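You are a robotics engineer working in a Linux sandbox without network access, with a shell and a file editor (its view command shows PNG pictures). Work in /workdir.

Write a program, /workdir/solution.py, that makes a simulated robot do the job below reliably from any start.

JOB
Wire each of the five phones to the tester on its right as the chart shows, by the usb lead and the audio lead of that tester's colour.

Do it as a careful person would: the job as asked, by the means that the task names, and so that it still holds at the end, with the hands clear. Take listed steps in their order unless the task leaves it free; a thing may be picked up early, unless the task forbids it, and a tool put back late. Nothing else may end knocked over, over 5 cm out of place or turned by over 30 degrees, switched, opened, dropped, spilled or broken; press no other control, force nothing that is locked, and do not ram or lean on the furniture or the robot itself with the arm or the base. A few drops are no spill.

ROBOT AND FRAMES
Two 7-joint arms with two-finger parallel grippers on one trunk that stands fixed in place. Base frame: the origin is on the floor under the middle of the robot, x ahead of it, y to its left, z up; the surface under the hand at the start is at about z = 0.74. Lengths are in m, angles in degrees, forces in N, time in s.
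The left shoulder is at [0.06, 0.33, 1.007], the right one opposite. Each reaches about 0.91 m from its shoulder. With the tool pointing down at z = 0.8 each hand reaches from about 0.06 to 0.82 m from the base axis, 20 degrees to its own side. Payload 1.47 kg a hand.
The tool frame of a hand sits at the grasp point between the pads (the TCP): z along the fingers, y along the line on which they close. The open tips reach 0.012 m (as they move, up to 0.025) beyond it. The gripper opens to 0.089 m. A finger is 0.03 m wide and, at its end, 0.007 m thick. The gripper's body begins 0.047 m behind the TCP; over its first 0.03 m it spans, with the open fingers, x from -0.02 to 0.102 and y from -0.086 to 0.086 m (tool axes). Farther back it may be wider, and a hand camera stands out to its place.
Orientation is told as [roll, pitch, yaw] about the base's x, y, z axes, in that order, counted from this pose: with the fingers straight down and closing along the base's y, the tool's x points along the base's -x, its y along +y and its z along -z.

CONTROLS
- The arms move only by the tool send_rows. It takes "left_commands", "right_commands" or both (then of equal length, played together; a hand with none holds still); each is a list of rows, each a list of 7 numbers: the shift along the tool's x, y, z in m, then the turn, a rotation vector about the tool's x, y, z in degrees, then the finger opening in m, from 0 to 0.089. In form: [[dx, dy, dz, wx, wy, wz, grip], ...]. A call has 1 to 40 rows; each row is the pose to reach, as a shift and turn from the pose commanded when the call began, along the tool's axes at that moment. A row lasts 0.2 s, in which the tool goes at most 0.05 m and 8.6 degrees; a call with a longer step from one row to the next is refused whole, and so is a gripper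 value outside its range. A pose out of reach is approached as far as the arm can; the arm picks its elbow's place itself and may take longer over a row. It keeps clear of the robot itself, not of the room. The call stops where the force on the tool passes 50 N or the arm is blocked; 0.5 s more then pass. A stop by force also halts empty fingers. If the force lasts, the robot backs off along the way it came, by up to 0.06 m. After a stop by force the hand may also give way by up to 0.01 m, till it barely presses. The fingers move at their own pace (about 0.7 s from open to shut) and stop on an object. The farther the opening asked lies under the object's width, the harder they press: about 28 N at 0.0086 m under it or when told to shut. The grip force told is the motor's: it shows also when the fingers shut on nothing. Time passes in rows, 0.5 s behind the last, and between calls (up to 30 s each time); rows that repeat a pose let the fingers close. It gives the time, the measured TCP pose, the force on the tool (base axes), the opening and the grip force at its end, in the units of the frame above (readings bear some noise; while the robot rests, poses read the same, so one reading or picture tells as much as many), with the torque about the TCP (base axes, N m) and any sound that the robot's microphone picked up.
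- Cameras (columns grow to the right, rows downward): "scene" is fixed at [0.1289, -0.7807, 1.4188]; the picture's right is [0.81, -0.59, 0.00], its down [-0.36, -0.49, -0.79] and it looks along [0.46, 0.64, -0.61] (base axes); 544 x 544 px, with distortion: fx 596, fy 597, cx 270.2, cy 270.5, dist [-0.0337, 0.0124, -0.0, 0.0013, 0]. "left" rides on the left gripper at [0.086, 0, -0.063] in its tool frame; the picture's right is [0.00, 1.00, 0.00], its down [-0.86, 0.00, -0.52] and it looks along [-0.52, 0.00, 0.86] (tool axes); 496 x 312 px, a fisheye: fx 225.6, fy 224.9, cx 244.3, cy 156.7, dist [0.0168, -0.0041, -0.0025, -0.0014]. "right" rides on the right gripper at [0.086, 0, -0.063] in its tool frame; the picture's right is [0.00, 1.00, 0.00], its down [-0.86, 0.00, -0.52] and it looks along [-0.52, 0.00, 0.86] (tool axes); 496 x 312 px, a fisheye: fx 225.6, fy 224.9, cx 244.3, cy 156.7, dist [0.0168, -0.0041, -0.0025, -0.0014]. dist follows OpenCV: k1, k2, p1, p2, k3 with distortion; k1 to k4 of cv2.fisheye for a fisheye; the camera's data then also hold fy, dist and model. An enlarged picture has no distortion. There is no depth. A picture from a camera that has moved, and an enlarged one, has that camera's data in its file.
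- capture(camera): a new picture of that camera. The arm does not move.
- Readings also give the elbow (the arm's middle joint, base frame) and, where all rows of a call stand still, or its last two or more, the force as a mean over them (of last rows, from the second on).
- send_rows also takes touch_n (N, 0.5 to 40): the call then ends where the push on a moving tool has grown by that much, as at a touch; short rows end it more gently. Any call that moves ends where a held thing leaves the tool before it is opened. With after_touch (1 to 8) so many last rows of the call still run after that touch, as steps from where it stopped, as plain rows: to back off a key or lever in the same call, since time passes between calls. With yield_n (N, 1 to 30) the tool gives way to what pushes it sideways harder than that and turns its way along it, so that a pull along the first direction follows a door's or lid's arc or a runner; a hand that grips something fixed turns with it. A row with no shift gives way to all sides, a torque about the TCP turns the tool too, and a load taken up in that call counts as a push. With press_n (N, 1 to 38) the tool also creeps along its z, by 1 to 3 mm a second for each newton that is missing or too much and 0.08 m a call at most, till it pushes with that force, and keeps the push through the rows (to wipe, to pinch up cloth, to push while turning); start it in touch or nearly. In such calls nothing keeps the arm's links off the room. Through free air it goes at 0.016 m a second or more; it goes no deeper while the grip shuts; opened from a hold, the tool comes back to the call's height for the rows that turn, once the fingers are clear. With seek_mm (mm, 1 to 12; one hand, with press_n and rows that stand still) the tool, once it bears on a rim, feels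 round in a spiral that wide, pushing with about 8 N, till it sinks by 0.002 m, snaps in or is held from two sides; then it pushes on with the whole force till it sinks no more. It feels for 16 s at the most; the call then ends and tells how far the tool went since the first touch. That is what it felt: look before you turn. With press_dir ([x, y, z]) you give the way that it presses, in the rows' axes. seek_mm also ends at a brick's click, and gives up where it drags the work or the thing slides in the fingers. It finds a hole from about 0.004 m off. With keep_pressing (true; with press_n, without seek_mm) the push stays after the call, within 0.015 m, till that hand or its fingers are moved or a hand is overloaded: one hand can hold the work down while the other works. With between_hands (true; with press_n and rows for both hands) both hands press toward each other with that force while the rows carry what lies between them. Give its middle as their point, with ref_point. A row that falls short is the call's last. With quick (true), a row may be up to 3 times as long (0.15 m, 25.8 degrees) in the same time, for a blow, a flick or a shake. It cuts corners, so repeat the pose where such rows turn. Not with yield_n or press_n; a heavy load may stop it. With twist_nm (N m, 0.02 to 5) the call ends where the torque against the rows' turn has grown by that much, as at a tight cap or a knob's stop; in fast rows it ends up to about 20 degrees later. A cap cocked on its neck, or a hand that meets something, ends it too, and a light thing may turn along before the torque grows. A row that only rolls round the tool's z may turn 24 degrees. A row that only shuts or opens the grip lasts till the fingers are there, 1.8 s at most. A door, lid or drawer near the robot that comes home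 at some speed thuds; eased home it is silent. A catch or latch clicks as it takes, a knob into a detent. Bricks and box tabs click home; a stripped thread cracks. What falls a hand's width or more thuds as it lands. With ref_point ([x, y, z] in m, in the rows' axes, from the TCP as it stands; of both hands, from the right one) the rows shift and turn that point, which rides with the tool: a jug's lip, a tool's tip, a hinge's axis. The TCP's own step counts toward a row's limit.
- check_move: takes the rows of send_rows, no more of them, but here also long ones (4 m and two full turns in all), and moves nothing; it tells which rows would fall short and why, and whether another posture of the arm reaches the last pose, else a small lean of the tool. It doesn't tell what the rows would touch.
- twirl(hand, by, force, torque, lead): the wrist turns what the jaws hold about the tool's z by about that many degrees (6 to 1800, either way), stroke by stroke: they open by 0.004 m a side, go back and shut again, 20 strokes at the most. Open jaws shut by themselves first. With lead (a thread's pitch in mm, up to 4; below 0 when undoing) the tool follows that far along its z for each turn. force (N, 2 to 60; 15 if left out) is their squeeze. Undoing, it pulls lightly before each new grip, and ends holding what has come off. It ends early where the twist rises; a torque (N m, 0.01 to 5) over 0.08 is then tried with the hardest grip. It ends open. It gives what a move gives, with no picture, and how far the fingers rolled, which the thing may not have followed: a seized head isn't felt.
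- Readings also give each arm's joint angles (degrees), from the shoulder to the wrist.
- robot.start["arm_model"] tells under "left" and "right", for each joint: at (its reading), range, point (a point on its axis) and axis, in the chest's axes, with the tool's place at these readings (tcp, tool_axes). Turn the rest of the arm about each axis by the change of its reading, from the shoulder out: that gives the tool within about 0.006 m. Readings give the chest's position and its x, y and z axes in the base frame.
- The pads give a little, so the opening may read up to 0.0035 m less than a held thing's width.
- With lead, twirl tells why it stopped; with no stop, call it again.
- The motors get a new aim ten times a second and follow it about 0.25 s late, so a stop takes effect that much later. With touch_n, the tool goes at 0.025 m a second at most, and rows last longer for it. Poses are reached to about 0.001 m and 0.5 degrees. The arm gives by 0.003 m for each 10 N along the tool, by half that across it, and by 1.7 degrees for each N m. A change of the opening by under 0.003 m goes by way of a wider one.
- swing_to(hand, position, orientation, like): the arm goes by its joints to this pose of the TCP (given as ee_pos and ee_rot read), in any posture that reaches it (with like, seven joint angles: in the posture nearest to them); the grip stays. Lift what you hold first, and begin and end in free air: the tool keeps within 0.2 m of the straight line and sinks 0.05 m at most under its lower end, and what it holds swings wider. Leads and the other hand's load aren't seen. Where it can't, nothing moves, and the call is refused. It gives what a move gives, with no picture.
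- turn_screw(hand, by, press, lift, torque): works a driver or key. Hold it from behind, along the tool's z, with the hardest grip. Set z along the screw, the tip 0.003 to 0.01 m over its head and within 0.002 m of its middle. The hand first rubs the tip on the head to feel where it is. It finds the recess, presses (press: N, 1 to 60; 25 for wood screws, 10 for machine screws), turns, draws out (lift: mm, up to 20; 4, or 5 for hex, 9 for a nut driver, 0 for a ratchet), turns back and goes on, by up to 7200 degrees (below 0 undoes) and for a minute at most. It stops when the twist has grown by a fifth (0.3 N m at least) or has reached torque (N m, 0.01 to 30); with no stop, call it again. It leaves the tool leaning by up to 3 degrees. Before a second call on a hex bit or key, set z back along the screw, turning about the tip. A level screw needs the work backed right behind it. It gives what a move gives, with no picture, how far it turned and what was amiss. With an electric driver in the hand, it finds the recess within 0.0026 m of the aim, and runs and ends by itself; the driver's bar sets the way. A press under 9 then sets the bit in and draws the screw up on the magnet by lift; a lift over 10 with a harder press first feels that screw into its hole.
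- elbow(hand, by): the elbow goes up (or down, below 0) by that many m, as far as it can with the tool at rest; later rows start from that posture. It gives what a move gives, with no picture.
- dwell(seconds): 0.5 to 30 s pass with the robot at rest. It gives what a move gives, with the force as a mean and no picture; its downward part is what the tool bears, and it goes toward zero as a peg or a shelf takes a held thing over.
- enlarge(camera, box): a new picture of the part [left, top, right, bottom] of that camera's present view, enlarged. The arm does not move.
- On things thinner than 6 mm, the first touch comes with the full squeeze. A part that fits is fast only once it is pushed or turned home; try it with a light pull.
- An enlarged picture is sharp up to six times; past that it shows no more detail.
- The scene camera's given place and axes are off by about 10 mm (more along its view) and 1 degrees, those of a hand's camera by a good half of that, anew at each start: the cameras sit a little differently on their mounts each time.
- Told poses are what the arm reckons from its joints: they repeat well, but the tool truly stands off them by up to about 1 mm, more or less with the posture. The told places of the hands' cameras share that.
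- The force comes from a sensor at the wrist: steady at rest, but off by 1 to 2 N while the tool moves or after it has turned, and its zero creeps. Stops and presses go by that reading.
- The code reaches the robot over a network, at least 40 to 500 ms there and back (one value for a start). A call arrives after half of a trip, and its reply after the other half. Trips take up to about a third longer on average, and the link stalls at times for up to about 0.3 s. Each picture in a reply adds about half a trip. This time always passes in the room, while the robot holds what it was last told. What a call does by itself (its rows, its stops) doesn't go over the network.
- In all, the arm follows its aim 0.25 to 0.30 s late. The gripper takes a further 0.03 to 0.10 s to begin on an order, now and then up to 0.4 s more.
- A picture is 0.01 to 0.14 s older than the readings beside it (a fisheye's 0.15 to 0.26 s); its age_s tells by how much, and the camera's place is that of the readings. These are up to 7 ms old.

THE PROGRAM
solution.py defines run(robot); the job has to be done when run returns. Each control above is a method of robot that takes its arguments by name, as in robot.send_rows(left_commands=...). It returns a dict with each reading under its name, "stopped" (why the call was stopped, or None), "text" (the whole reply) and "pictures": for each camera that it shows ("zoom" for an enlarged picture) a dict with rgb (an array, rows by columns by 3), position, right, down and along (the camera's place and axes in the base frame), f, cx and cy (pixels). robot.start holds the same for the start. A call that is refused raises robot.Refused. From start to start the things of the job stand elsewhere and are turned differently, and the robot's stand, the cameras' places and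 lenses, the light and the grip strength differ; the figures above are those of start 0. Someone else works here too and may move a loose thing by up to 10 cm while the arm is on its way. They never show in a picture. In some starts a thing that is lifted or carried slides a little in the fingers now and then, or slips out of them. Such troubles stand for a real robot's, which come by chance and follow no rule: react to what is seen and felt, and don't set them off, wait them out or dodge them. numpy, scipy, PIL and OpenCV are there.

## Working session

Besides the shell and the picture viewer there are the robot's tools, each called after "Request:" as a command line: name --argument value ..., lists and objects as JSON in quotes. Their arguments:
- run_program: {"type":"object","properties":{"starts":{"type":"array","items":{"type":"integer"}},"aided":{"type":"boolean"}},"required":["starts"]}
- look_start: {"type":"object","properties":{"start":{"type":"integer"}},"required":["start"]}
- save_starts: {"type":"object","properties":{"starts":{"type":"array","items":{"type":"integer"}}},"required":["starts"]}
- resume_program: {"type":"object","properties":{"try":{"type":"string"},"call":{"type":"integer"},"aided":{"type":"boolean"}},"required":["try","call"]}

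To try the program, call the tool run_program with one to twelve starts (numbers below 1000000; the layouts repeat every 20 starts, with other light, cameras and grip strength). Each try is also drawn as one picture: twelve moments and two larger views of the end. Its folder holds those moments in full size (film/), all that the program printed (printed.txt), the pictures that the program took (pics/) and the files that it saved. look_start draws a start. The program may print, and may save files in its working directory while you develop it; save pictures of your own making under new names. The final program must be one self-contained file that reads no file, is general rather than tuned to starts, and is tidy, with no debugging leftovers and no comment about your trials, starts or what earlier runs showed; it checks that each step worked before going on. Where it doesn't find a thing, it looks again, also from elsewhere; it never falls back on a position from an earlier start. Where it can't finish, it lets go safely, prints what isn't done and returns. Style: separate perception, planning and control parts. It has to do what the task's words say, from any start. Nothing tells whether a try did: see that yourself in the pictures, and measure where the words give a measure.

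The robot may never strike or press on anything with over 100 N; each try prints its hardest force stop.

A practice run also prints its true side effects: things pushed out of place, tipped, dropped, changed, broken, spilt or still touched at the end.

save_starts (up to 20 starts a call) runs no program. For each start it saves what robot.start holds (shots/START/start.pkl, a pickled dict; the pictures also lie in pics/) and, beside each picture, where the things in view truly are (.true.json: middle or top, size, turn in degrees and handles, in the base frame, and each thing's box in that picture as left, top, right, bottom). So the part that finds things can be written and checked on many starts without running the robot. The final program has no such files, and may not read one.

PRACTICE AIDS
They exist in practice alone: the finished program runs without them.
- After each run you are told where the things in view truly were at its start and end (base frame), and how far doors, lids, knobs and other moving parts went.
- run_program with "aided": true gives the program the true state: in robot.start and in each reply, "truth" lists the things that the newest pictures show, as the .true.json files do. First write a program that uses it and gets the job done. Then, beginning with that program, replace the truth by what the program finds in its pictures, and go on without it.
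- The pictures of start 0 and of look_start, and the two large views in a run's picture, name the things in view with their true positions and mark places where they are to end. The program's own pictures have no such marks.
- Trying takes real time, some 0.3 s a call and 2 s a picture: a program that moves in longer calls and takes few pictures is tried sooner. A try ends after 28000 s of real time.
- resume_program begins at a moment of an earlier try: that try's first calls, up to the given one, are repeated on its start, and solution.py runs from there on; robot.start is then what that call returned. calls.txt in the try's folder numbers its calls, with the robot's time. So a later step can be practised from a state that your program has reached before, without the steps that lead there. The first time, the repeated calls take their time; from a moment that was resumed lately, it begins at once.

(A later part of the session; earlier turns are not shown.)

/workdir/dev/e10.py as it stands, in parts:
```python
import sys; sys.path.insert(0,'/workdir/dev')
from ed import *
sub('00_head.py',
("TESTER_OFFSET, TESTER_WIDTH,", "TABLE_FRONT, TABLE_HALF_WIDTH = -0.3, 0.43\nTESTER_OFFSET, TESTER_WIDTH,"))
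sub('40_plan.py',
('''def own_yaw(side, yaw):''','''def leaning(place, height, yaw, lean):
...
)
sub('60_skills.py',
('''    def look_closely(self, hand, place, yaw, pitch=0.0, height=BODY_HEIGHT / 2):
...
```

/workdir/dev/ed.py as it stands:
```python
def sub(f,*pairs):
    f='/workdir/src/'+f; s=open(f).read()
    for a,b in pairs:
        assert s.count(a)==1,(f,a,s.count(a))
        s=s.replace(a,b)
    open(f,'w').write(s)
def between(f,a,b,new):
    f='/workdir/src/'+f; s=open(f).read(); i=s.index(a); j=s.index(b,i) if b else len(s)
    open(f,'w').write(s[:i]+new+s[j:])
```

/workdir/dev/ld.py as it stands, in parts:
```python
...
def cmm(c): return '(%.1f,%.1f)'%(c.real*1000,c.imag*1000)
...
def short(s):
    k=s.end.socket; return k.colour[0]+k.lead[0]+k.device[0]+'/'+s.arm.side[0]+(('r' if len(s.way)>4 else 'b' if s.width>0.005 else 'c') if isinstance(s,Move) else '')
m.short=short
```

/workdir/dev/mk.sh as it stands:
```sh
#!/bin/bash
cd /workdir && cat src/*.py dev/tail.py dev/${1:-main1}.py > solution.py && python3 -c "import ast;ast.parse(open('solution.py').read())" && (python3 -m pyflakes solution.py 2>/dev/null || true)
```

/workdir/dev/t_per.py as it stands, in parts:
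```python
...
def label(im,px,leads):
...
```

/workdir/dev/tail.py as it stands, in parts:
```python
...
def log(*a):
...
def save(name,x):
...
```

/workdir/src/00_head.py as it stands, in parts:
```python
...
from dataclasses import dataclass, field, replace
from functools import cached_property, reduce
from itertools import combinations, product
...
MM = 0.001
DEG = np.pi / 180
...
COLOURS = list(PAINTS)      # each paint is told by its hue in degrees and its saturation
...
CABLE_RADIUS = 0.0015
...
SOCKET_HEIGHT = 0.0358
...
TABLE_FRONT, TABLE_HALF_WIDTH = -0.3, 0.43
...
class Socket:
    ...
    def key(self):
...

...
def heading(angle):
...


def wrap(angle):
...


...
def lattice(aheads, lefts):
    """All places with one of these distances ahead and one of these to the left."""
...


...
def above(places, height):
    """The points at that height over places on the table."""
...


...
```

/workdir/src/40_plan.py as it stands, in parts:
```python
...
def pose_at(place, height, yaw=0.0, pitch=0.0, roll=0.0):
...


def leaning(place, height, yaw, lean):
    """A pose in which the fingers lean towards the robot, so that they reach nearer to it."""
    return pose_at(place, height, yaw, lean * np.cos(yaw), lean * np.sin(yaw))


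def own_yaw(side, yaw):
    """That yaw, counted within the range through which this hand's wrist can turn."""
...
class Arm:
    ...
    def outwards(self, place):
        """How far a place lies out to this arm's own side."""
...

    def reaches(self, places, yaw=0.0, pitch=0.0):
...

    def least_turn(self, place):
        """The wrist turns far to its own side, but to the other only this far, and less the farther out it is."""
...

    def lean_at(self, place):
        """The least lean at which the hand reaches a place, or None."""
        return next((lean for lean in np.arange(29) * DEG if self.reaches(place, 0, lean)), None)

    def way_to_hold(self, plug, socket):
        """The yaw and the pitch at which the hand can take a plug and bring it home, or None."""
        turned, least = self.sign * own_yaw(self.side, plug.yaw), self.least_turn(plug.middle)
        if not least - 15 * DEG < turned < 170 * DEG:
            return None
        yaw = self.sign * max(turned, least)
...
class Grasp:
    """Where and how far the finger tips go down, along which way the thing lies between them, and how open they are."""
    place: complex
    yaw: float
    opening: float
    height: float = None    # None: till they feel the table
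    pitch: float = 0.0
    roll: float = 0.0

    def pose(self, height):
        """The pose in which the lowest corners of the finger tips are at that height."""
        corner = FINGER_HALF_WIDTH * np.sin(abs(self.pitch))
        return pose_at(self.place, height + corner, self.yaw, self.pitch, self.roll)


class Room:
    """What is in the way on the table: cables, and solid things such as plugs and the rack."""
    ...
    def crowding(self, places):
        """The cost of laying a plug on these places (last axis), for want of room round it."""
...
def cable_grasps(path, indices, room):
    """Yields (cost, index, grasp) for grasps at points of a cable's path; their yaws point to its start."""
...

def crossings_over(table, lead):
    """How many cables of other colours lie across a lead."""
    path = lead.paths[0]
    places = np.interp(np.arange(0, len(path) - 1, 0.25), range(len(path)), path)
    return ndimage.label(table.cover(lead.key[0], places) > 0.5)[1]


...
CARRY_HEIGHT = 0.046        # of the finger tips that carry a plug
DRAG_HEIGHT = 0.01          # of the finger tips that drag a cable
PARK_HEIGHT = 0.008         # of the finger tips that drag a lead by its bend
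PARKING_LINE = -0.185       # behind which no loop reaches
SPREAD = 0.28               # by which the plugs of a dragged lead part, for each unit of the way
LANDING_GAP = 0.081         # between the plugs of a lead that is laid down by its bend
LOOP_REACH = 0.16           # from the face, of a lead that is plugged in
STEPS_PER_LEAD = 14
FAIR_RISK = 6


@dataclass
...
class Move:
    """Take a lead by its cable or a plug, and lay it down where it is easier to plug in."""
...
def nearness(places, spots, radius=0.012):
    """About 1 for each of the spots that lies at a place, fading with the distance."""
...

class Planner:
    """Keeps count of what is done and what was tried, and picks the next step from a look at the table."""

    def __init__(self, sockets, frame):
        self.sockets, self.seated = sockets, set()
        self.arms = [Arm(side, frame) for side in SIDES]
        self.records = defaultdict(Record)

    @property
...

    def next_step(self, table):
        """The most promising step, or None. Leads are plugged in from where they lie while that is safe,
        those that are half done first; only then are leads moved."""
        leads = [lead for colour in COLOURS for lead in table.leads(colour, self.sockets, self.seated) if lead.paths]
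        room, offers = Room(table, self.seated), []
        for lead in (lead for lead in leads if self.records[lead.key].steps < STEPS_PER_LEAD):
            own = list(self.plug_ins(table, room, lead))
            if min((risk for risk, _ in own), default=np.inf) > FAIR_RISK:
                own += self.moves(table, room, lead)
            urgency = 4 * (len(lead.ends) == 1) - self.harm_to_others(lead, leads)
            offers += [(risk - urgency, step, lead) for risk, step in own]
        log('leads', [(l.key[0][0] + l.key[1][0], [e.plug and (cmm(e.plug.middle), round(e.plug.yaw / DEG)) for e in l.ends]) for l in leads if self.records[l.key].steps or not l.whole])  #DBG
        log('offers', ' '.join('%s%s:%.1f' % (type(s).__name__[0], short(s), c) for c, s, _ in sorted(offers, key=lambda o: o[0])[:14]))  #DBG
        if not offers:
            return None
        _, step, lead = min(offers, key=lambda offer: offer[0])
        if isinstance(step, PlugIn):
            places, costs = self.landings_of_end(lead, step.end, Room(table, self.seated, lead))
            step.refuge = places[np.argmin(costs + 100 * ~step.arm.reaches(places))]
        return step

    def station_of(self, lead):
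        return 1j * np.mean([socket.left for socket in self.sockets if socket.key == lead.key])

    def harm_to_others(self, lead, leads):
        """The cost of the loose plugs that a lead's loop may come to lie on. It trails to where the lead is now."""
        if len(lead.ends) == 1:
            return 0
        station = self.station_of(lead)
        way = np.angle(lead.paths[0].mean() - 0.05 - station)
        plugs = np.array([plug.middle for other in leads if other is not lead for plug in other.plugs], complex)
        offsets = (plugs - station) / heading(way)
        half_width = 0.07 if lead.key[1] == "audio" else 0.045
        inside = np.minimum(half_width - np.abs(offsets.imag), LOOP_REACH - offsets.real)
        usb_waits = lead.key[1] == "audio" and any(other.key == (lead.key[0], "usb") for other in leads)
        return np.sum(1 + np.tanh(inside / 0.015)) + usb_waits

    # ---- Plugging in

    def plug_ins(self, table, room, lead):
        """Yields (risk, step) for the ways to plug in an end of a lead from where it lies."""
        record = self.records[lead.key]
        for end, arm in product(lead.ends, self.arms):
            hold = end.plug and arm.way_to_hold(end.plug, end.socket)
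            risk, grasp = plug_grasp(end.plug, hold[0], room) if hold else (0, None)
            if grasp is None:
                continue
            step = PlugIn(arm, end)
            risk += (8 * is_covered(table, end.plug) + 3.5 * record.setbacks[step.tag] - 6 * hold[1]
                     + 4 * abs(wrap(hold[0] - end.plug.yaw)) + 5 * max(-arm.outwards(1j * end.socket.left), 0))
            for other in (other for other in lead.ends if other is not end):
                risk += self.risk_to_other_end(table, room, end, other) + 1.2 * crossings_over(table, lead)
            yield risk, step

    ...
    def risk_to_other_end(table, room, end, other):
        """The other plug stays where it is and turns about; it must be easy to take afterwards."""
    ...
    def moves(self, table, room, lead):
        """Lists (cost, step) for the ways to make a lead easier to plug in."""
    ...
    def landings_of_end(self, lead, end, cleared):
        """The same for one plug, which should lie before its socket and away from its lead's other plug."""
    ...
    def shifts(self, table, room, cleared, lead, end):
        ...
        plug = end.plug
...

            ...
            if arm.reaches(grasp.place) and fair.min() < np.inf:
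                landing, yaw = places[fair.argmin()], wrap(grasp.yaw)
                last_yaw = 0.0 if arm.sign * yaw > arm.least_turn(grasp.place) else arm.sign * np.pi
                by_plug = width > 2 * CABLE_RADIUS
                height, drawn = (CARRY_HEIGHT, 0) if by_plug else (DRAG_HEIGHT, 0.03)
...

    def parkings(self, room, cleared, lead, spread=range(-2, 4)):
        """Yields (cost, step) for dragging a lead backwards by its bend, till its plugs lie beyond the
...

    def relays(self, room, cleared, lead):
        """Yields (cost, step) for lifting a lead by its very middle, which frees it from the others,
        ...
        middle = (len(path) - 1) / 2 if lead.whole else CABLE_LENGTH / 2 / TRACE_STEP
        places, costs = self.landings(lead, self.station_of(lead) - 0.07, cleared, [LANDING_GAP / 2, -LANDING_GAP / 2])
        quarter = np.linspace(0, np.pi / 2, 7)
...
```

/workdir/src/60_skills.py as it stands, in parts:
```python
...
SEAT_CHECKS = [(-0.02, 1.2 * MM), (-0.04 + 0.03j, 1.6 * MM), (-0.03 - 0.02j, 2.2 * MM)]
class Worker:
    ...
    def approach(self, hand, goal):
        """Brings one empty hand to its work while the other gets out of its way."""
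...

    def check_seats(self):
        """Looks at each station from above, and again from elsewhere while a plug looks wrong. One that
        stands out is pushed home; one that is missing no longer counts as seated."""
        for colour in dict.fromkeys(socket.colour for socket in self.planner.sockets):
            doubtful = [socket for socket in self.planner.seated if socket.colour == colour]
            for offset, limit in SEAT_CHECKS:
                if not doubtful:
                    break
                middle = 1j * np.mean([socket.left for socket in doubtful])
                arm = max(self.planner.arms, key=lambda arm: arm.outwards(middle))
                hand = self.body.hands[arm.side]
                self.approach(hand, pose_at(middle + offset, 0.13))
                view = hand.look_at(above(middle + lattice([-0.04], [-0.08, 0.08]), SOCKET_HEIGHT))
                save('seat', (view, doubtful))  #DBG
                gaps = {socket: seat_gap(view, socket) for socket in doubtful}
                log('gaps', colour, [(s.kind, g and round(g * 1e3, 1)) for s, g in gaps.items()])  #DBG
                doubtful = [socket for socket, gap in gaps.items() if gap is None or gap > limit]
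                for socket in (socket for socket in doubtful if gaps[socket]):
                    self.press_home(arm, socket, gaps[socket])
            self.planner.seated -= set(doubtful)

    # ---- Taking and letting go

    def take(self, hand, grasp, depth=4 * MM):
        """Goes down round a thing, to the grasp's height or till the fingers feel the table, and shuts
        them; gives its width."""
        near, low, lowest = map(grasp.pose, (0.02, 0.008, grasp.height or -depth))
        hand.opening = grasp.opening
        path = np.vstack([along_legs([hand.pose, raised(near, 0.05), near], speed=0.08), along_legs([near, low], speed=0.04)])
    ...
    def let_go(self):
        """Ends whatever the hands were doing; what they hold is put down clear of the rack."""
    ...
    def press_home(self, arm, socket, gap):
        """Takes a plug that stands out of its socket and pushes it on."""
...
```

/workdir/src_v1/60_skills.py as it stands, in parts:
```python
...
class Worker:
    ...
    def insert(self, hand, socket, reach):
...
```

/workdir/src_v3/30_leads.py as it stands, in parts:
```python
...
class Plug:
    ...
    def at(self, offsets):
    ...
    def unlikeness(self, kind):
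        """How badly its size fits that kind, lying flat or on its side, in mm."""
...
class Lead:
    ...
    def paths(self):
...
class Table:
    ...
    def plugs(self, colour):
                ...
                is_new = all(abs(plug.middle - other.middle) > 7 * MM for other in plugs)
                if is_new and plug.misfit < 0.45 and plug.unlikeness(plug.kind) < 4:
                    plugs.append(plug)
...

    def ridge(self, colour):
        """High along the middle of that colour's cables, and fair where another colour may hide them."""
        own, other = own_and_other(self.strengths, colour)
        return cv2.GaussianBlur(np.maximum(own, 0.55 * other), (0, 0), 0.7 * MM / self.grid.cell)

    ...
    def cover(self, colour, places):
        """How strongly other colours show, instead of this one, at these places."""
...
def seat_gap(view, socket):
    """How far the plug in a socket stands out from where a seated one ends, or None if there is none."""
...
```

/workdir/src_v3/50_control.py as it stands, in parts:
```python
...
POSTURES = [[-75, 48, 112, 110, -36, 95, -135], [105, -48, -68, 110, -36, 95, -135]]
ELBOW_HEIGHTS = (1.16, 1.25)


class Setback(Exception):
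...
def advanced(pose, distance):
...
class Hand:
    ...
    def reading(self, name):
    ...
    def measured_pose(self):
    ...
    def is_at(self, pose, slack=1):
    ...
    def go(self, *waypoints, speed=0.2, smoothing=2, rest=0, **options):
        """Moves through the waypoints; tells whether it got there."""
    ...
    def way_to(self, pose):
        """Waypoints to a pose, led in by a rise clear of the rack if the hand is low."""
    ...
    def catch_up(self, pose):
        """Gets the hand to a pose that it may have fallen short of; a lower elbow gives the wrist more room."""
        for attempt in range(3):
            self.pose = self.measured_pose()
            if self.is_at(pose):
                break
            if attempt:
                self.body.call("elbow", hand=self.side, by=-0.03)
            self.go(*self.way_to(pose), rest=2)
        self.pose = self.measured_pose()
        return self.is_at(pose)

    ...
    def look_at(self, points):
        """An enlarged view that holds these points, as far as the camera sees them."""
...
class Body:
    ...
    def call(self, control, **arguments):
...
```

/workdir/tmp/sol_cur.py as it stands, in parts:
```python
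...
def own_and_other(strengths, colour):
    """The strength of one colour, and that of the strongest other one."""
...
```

```bash
cd /workdir && cat > dev/e11.py <<'EOF'
import sys; sys.path.insert(0,'/workdir/dev')
from ed import *
sub('30_leads.py',
('''                if is_new and plug.misfit < 0.45 and plug.unlikeness(plug.kind) < 4:''',
 '''                on_table = abs(plug.middle.imag) < TABLE_HALF_WIDTH + 0.02
                if is_new and on_table and plug.misfit < 0.45 and plug.unlikeness(plug.kind) < 4:'''),
('''        """High along the middle of that colour's cables, and fair where another colour may hide them."""
        own, other = own_and_other(self.strengths, colour)
        return cv2.GaussianBlur(np.maximum(own, 0.55 * other), (0, 0), 0.7 * MM / self.grid.cell)''',
'''        """High along the middle of that colour's cables, and fair where they may be hidden or out of sight."""
        own, other = own_and_other(self.strengths, colour)
        hidden = np.maximum(other, self.grid.places.real < TABLE_FRONT - 0.06)
        return cv2.GaussianBlur(np.maximum(own, 0.55 * hidden), (0, 0), 0.7 * MM / self.grid.cell)'''),
)
sub('40_plan.py',
('''def leaning(place, height, yaw, lean):
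    """A pose in which the fingers lean towards the robot, so that they reach nearer to it."""
    return pose_at(place, height, yaw, lean * np.cos(yaw), lean * np.sin(yaw))


''',''),
('''    def lean_at(self, place):
        """The least lean at which the hand reaches a place, or None."""
        return next((lean for lean in np.arange(29) * DEG if self.reaches(place, 0, lean)), None)

''','''    def lean_at(self, place):
        """The least pitch towards the robot at which the hand reaches a place near it, or None."""
        return next((pitch for pitch in np.arange(16) * DEG if self.reaches(place, 0, pitch)), None)

    def flip_for(self, place, yaw):
        """The turn, none or a half, that lets the hand lie along that yaw."""
        return 0.0 if self.sign * wrap(yaw) > self.least_turn(place) else self.sign * np.pi

'''),
('''    pitch: float = 0.0
    roll: float = 0.0
''','''    pitch: float = 0.0
'''),
('''self.yaw, self.pitch, self.roll)''','''self.yaw, self.pitch)'''),
('''def crossings_over(table, lead):
    """How many cables of other colours lie across a lead."""
    path = lead.paths[0]
    places = np.interp(np.arange(0, len(path) - 1, 0.25), range(len(path)), path)
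    return ndimage.label(table.cover(lead.key[0], places) > 0.5)[1]
''','''def crossings_over(table, lead, leads):
    """How many cables lie across a lead. One of its own colour may as well lie under it, and counts half."""
    path = lead.paths[0]
    places = np.interp(np.arange(0, len(path) - 1, 0.25), range(len(path)), path)
    twins = [other.paths[0] for other in leads if other is not lead and other.key[0] == lead.key[0]]
    return (ndimage.label(table.cover(lead.key[0], places) > 0.5)[1]
            + sum(ndimage.label(np.abs(places[:, None] - twin).min(axis=1) < 3 * MM)[1] for twin in twins) / 2)
'''),
('''PARK_HEIGHT = 0.008         # of the finger tips that drag a lead by its bend
PARKING_LINE = -0.185       # behind which no loop reaches
SPREAD = 0.28               # by which the plugs of a dragged lead part, for each unit of the way
''',''),
('''DRAG_HEIGHT = 0.01  ''','''DRAG_HEIGHT = 0.012 '''),
('''LOOP_REACH = 0.16           # from the face, of a lead that is plugged in
''','''LOOP_REACH = 0.18           # from the face, of a lead that is plugged in
PARKING_LINE = -0.19        # for the fronts of plugs that wait till the loops are laid
'''),
('''FAIR_RISK = 6
''','''FAIR_RISK = 6
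COVERING_COST = 16          # for a loose plug on which another station's loop comes to lie
'''),
('''                landing, yaw = places[fair.argmin()], wrap(grasp.yaw)
                last_yaw = 0.0 if arm.sign * yaw > arm.least_turn(grasp.place) else arm.sign * np.pi
''','''                landing, yaw, last_yaw = places[fair.argmin()], wrap(grasp.yaw), arm.flip_for(grasp.place, grasp.yaw)
'''),
)
between('40_plan.py','    def next_step(self, table):','    # ---- Plugging in','''    def next_step(self, table):
        """The most promising step, or None. A lead is plugged in from where it lies while that is safe,
        or else moved; but first the leads on which its loop would fall are parked."""
        leads = [lead for colour in COLOURS for lead in table.leads(colour, self.sockets, self.seated) if lead.paths]
        movable = [lead for lead in leads if self.records[lead.key].steps < STEPS_PER_LEAD]
        crossings = {lead: crossings_over(table, lead, leads) for lead in leads}
        room, offers = Room(table, self.seated), []

        @cache
        def parking_of(lead):
            cost, step = cheapest(self.parkings(room, Room(table, self.seated, lead), lead) if lead in movable else [])
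            return cost + 5 * crossings[lead], step

        for lead in movable:
            cost, step = cheapest(self.plug_ins(table, room, lead))
            cost += 2.5 * crossings[lead] * (len(lead.ends) == 2)
            if cost > FAIR_RISK:
                cost, step = cheapest([(cost, step), *self.moves(table, room, lead)])
            own = cost  #DBG
            clearings = []
            for other in (other for other in leads if other is not lead):
                harm = self.covering(lead, other)
                if harm > FAIR_RISK and parking_of(other)[0] < harm:
                    harm = parking_of(other)[0]
                    clearings.append(parking_of(other))
                cost += harm + self.sweeping(lead, other)
            if step:
                offers.append((cost - 6 * (len(lead.ends) == 1), cheapest(clearings)[1] or step, lead))
                offers[-1] += ('%s%.0f%s' % (short(step), own, ''.join('+%s%.0f' % (short(s), c) for c, s in clearings)),)  #DBG
        log('leads', [(l.key[0][0] + l.key[1][0], [e.plug and (cmm(e.plug.middle), round(e.plug.yaw / DEG)) for e in l.ends]) for l in leads if self.records[l.key].steps or not l.whole])  #DBG
        log('offers', ' '.join('%s:%.1f' % (o[3], o[0]) for o in sorted(offers, key=lambda o: o[0])))  #DBG
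        offers = [o[:3] for o in offers]  #DBG
        if not offers:
            return None
        _, step, lead = cheapest(offers)
        if isinstance(step, PlugIn):
            places, costs = self.landings_of_end(lead, step.end, Room(table, self.seated, lead))
            step.refuge = places[np.argmin(costs + 100 * ~step.arm.reaches(places))]
        return step

    def mouths_of(self, lead):
        return 1j * np.array([socket.left for socket in self.sockets if socket.key == lead.key])

    def covering(self, lead, other):
        """The cost of the other lead's loose plugs that a lead's loop will come to lie on."""
        mouths = self.mouths_of(lead)
        cost = COVERING_COST if other.key[0] != lead.key[0] else 2.5
        offsets = np.array([[plug.front, plug.tail] for plug in other.plugs], complex).reshape(-1, 2) - mouths.mean()
        half_widths = np.interp(offsets.real, [-LOOP_REACH, 0], [0.06, np.ptp(mouths.imag) / 2 + 0.026])
        depths = np.minimum(half_widths - np.abs(offsets.imag), offsets.real + LOOP_REACH).max(axis=1)
        return cost * np.clip(depths / 0.015, 0, 1).sum()

    def sweeping(self, lead, other):
        """The cost of the other lead's loose plugs that a lead's cable passes over on the way to its sockets."""
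        mouths = self.mouths_of(lead)
        passed = np.concatenate([*lead.paths, mouths, [mouths.mean() - LOOP_REACH + 0.02]])
        hull = cv2.convexHull(np.float32(above(passed, 0)[:, :2]))
        depths = [cv2.pointPolygonTest(hull, (plug.middle.real, plug.middle.imag), True) for plug in other.plugs]
        return np.clip(np.divide(depths, 0.02) + 0.5, 0, 1).sum()

''')
between('40_plan.py','    def parkings(self','    def relays(self','''    def parkings(self, room, cleared, lead):
        """Yields (cost, step) for dragging a lead backwards by one leg, till its plugs lie beyond the
        reach of the loops. It keeps its shape, and swings round behind the fingers as a trailer does."""
        record = self.records[lead.key]
        if len(lead.plugs) < 2:
            return
        bodies = np.array([plug.at(lattice(np.arange(-0.04, 0.021, 0.005), [-0.005, 0.005])) for plug in lead.plugs])
        fronts = np.array([plug.front for plug in lead.plugs])
        for end in lead.ends:
            pivot = end.path[24]
            shifts = lattice([min(PARKING_LINE - fronts.real.max(), -0.01)], np.arange(-0.1, 0.101, 0.01))
            swings = wrap(np.angle(-shifts) - np.angle(end.plug.middle - pivot)) * (1 - np.exp(-np.abs(shifts) / 0.11))
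            shifts += PARKING_LINE - (pivot + shifts[:, None] + np.outer(heading(swings), fronts - pivot)).real.max(axis=1)
            costs = np.square(shifts.imag / 0.06) + 2 * np.abs(swings) + 3 * len(record.landings)
            for share, weight in [(0.5, 0.2), (0.75, 0.3), (1, 0.6)]:
                moved = pivot + share * shifts[:, None, None] + heading(share * swings)[:, None, None] * (bodies - pivot)
                costs += weight * cleared.crowding(moved).sum(axis=1)
            costs += cleared.crowding(moved.mean(axis=1) - 0.08 * heading(end.plug.yaw + swings)[:, None]) / 3
            for (cost, index, grasp), arm in product(cable_grasps(end.path, range(14, 33), room), self.arms):
                targets = pivot + shifts + heading(swings) * (grasp.place - pivot)
                fair = costs + 8 * (arm.outwards(targets) < 0) + 100 * (arm.outwards(targets) < -0.08)
                best, yaw = fair.argmin(), wrap(grasp.yaw)
                flip = max((arm.flip_for(grasp.place, yaw + swing) for swing in (0, swings[best])), key=abs)
                leans = arm.lean_at(grasp.place), arm.lean_at(targets[best])
                if None in leans or (flip and max(leans) > 8 * DEG):
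                    continue
                first, last = np.cos(flip) * np.array(leans)
                way = [pose_at(grasp.place, DRAG_HEIGHT, yaw + flip, first),
                       pose_at(targets[best], DRAG_HEIGHT, yaw + flip + swings[best], last)]
                step = Move(arm, end, replace(grasp, yaw=yaw + flip, pitch=first), 2 * CABLE_RADIUS,
                            end.path[index - 8:index + 9], way, fronts.mean() + shifts[best])
                yield (1 + cost + np.square((index - 26) / 8) + 8 * sum(leans) + abs(flip) / 3 + fair[best]
                       + 5 * nearness(grasp.place, record.failed_grasps)), step

''')
sub('40_plan.py',
('''self.risk_to_other_end(table, room, end, other) + 1.2 * crossings_over(table, lead)''','''self.risk_to_other_end(table, room, end, other)'''),
('''self.station_of(lead) - 0.07''','''self.mouths_of(lead).mean() - 0.07'''),
('''class Planner:''','''def cheapest(offers):
    """The cheapest of offers (cost, step, ...)."""
    return min(offers, key=lambda offer: offer[0], default=(np.inf, None))


class Planner:'''),
)
sub('00_head.py',('import cached_property','import cache, cached_property'))
sub('50_control.py',
('''        """Gets the hand to a pose that it may have fallen short of; a lower elbow gives the wrist more room."""
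        for attempt in range(3):
            self.pose = self.measured_pose()
            if self.is_at(pose):
                break
            if attempt:
                self.body.call("elbow", hand=self.side, by=-0.03)
            self.go(*self.way_to(pose), rest=2)
''','''        """Gets the hand to a pose that it may have fallen short of. Close to the shoulder it first makes
        room by going ahead; elsewhere a lower elbow gives the wrist more room."""
        for attempt in range(3):
            self.pose = self.measured_pose()
            if self.is_at(pose):
                break
            if attempt and self.reading("joint angles")[3] > FOLDED_ELBOW and self.pose[2] > 0.02:
                self.go(advanced(self.pose, 0.04))
                self.body.call("elbow", hand=self.side, by=0.04)
            elif attempt:
                self.body.call("elbow", hand=self.side, by=-0.03)
            self.go(*self.way_to(pose), rest=2)
'''),
('''ELBOW_HEIGHTS = (1.16, 1.25)
''','''ELBOW_HEIGHTS = (1.16, 1.25)
FOLDED_ELBOW = 155          # degrees, beyond which the hand may meet its own upper arm
'''))
between('60_skills.py','    def check_seats(self):','    # ---- Taking and letting go','''    def check_seats(self):
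        """Looks at each station from above, and again from elsewhere while a plug looks wrong.
        One that still looks wrong no longer counts as seated."""
        for colour in dict.fromkeys(socket.colour for socket in self.planner.sockets):
            doubtful = [socket for socket in self.planner.seated if socket.colour == colour]
            for offset, limit in SEAT_CHECKS:
                try:
                    doubtful = doubtful and self.check_station(doubtful, offset, limit)
                except Setback as e:
                    log('SETBACK seat', e)  #DBG
                    self.let_go()
            self.planner.seated -= set(doubtful)

    def check_station(self, sockets, offset, limit):
        """Gives those of the sockets whose plugs are missing or stand out; the latter are pushed on."""
        middle = 1j * np.mean([socket.left for socket in sockets])
        arm = max(self.planner.arms, key=lambda arm: arm.outwards(middle))
        hand = self.body.hands[arm.side]
        self.approach(hand, pose_at(middle + offset, 0.13))
        view = hand.look_at(above(middle + lattice([-0.04], [-0.08, 0.08]), SOCKET_HEIGHT))
        save('seat', (view, sockets))  #DBG
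        gaps = {socket: seat_gap(view, socket) for socket in sockets}
        log('gaps', sockets[0].colour, [(s.kind, g and round(g * 1e3, 1)) for s, g in gaps.items()])  #DBG
        for socket in (socket for socket, gap in gaps.items() if gap and gap > limit):
            self.press_home(arm, socket, gaps[socket])
        return [socket for socket, gap in gaps.items() if gap is None or gap > limit]

''')
EOF
python3 dev/e11.py && sed -i "s/'b' if s.width>0.005 else 'c')/'b' if s.width>0.005 else 'P' if s.landing.real<-0.175 else 'c')/" dev/tail.py dev/ld.py && python3 dev/t_plan.py 013_start20 1 013_start21 1 013_start23 1 013_start25 1 013_start27 1 013_start31 1 013_start32 1 013_start36 1 | grep -v "^leads"
```

```text
013_start20 1
offers but/r0+gut/rP1+pap/rP4:7.6 rap/l2+yut/lP7:8.4 bap/r0+gut/rP1+pap/rP4:9.6 rup/l2+yut/lP7:10.7 pat/r0+bat/rP6:10.9 put/rb6+bat/rP6:12.5 gup/r0+yat/lP11+but/rP5:17.8 gat/r3+yat/lP11+but/rP5:23.1 yut/l0+rut/lP14+rap/lP3+gat/lP24:46.1 yap/l4+rut/lP14+rap/lP3+gat/lP24:47.3
   0.7+2.7s
013_start21 1
offers gup/r0+yap/lP1+bup/rP1:4.4 gat/r3+yap/lP1+bup/rP1:6.9 rat/l3+yup/lP9:12.9 rup/l3+yup/lP9:19.8 yap/l0+rup/lP8+gat/rP10:20.5 but/r0+gup/rP4+pat/rP16:22.1 yut/l3+rup/lP8+gat/rP10:24.3 put/r5+bat/rP18:24.7 bap/r3+gup/rP4+pat/rP16:27.6 pat/r4+bat/rP18:30.8
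   1.0+2.5s
013_start23 1
offers rat/l0+yut/lP3:3.1 put/r0:5.1 yap/l0+rup/lP1+gat/rP1:5.8 yut/r0+rup/lP1+gat/rP1:6.5 rup/l1+yut/lP3:7.4 gat/r1+yap/rP3+bup/rP3:9.2 pat/r0+bat/rP3:10.8 gut/rb7+yap/rP3+bup/rP3:16.1 but/r0+pat/rP13:36.0 bat/rb7+pat/rP13:45.2
   0.4+2.9s
013_start25 1
offers rat/l1+yut/lP1:2.3 put/r3+bat/rP1:3.6 rup/l4+yut/lP1:9.2 pat/r2+bat/rP1:9.5 yut/l0+rut/lP6+gap/lP7:18.1 yap/l3+rut/lP6+gap/lP7:18.8 but/r3+gut/rP8+pap/rP9:21.4 bap/r0+gut/rP8+pap/rP9:21.8 gat/l2+yap/rP16+bup/rP12:31.6 gup/l4+yap/rP16+bup/rP12:35.3
   0.4+2.6s
013_start27 1
offers gup/r0+yat/rP1+bup/rP2:5.6 but/r0+gut/rP1+pap/rP4:7.8 bap/r0+gut/rP1+pap/rP4:9.4 gat/r5+yat/rP1+bup/rP2:11.2 rat/l3+yup/lP8:12.0 rup/l5+yup/lP8:17.7 pat/r0+bat/rP20:27.9 put/rb7+bat/rP20:28.0 yap/l0+rut/lP19+gat/rP17:38.9 yut/l3+gat/rP17:39.8
   0.5+2.4s
013_start31 1
offers rat/l0+yup/lP8:8.2 pup/r1+bat/rP9:11.6 pat/r0+bat/rP9:17.2 rup/l3+yup/lP8:17.5 bap/r0+gup/rP10+pat/rP4:18.9 gup/r3+yat/lP1:20.3 but/lb6+gup/rP10+pat/rP4:21.7 gat/r3+yat/lP1:22.8 yap/l0+rup/lP7+gat/lP19:27.2 yut/l1+rup/lP7+gat/lP19:30.8
   0.4+3.2s
013_start32 1
offers gat/r0+yap/lP3+but/rP1:6.8 gup/l1+yap/lP3+but/rP1:7.7 put/r5+bat/rP3:8.2 pat/r4+bat/rP3:13.9 rup/l1+yup/lP9:14.4 rat/l7+yup/lP9:15.5 but/r1+gup/rP1+pap/rP16:19.2 yap/l1+rut/lP15+gat/lP1:19.4 bap/r0+gup/rP1+pap/rP16:21.6 yut/l3+rut/lP15+gat/lP1:22.8
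   0.6+2.8s
013_start36 1
offers put/r0+bat/rP3:3.4 but/r3+gut/rP3:7.7 pat/r0+bat/rP3:9.8 bap/r0+gut/rP3+pap/rP4:12.0 gup/r0+yat/rP4+bup/rP7:12.9 rap/l0+yut/lP15:16.3 yap/l0+rut/lP2+gap/lP13:18.1 yut/l0+rut/lP2+gap/lP13:19.1 gat/r5+yat/rP4+bup/rP7:19.1 rup/l0+yut/lP15:22.5
   0.5+3.0s
```

```bash
cd /workdir && python3 - <<'EOF'
import sys; sys.path.insert(0,'/workdir/dev')
from ed import *
sub('40_plan.py',('yield (1 + cost + np.square((index - 26) / 8)','yield (3 + cost + np.square((index - 26) / 8)'))
EOF
dev/mk.sh
```

```text
(no output)
```

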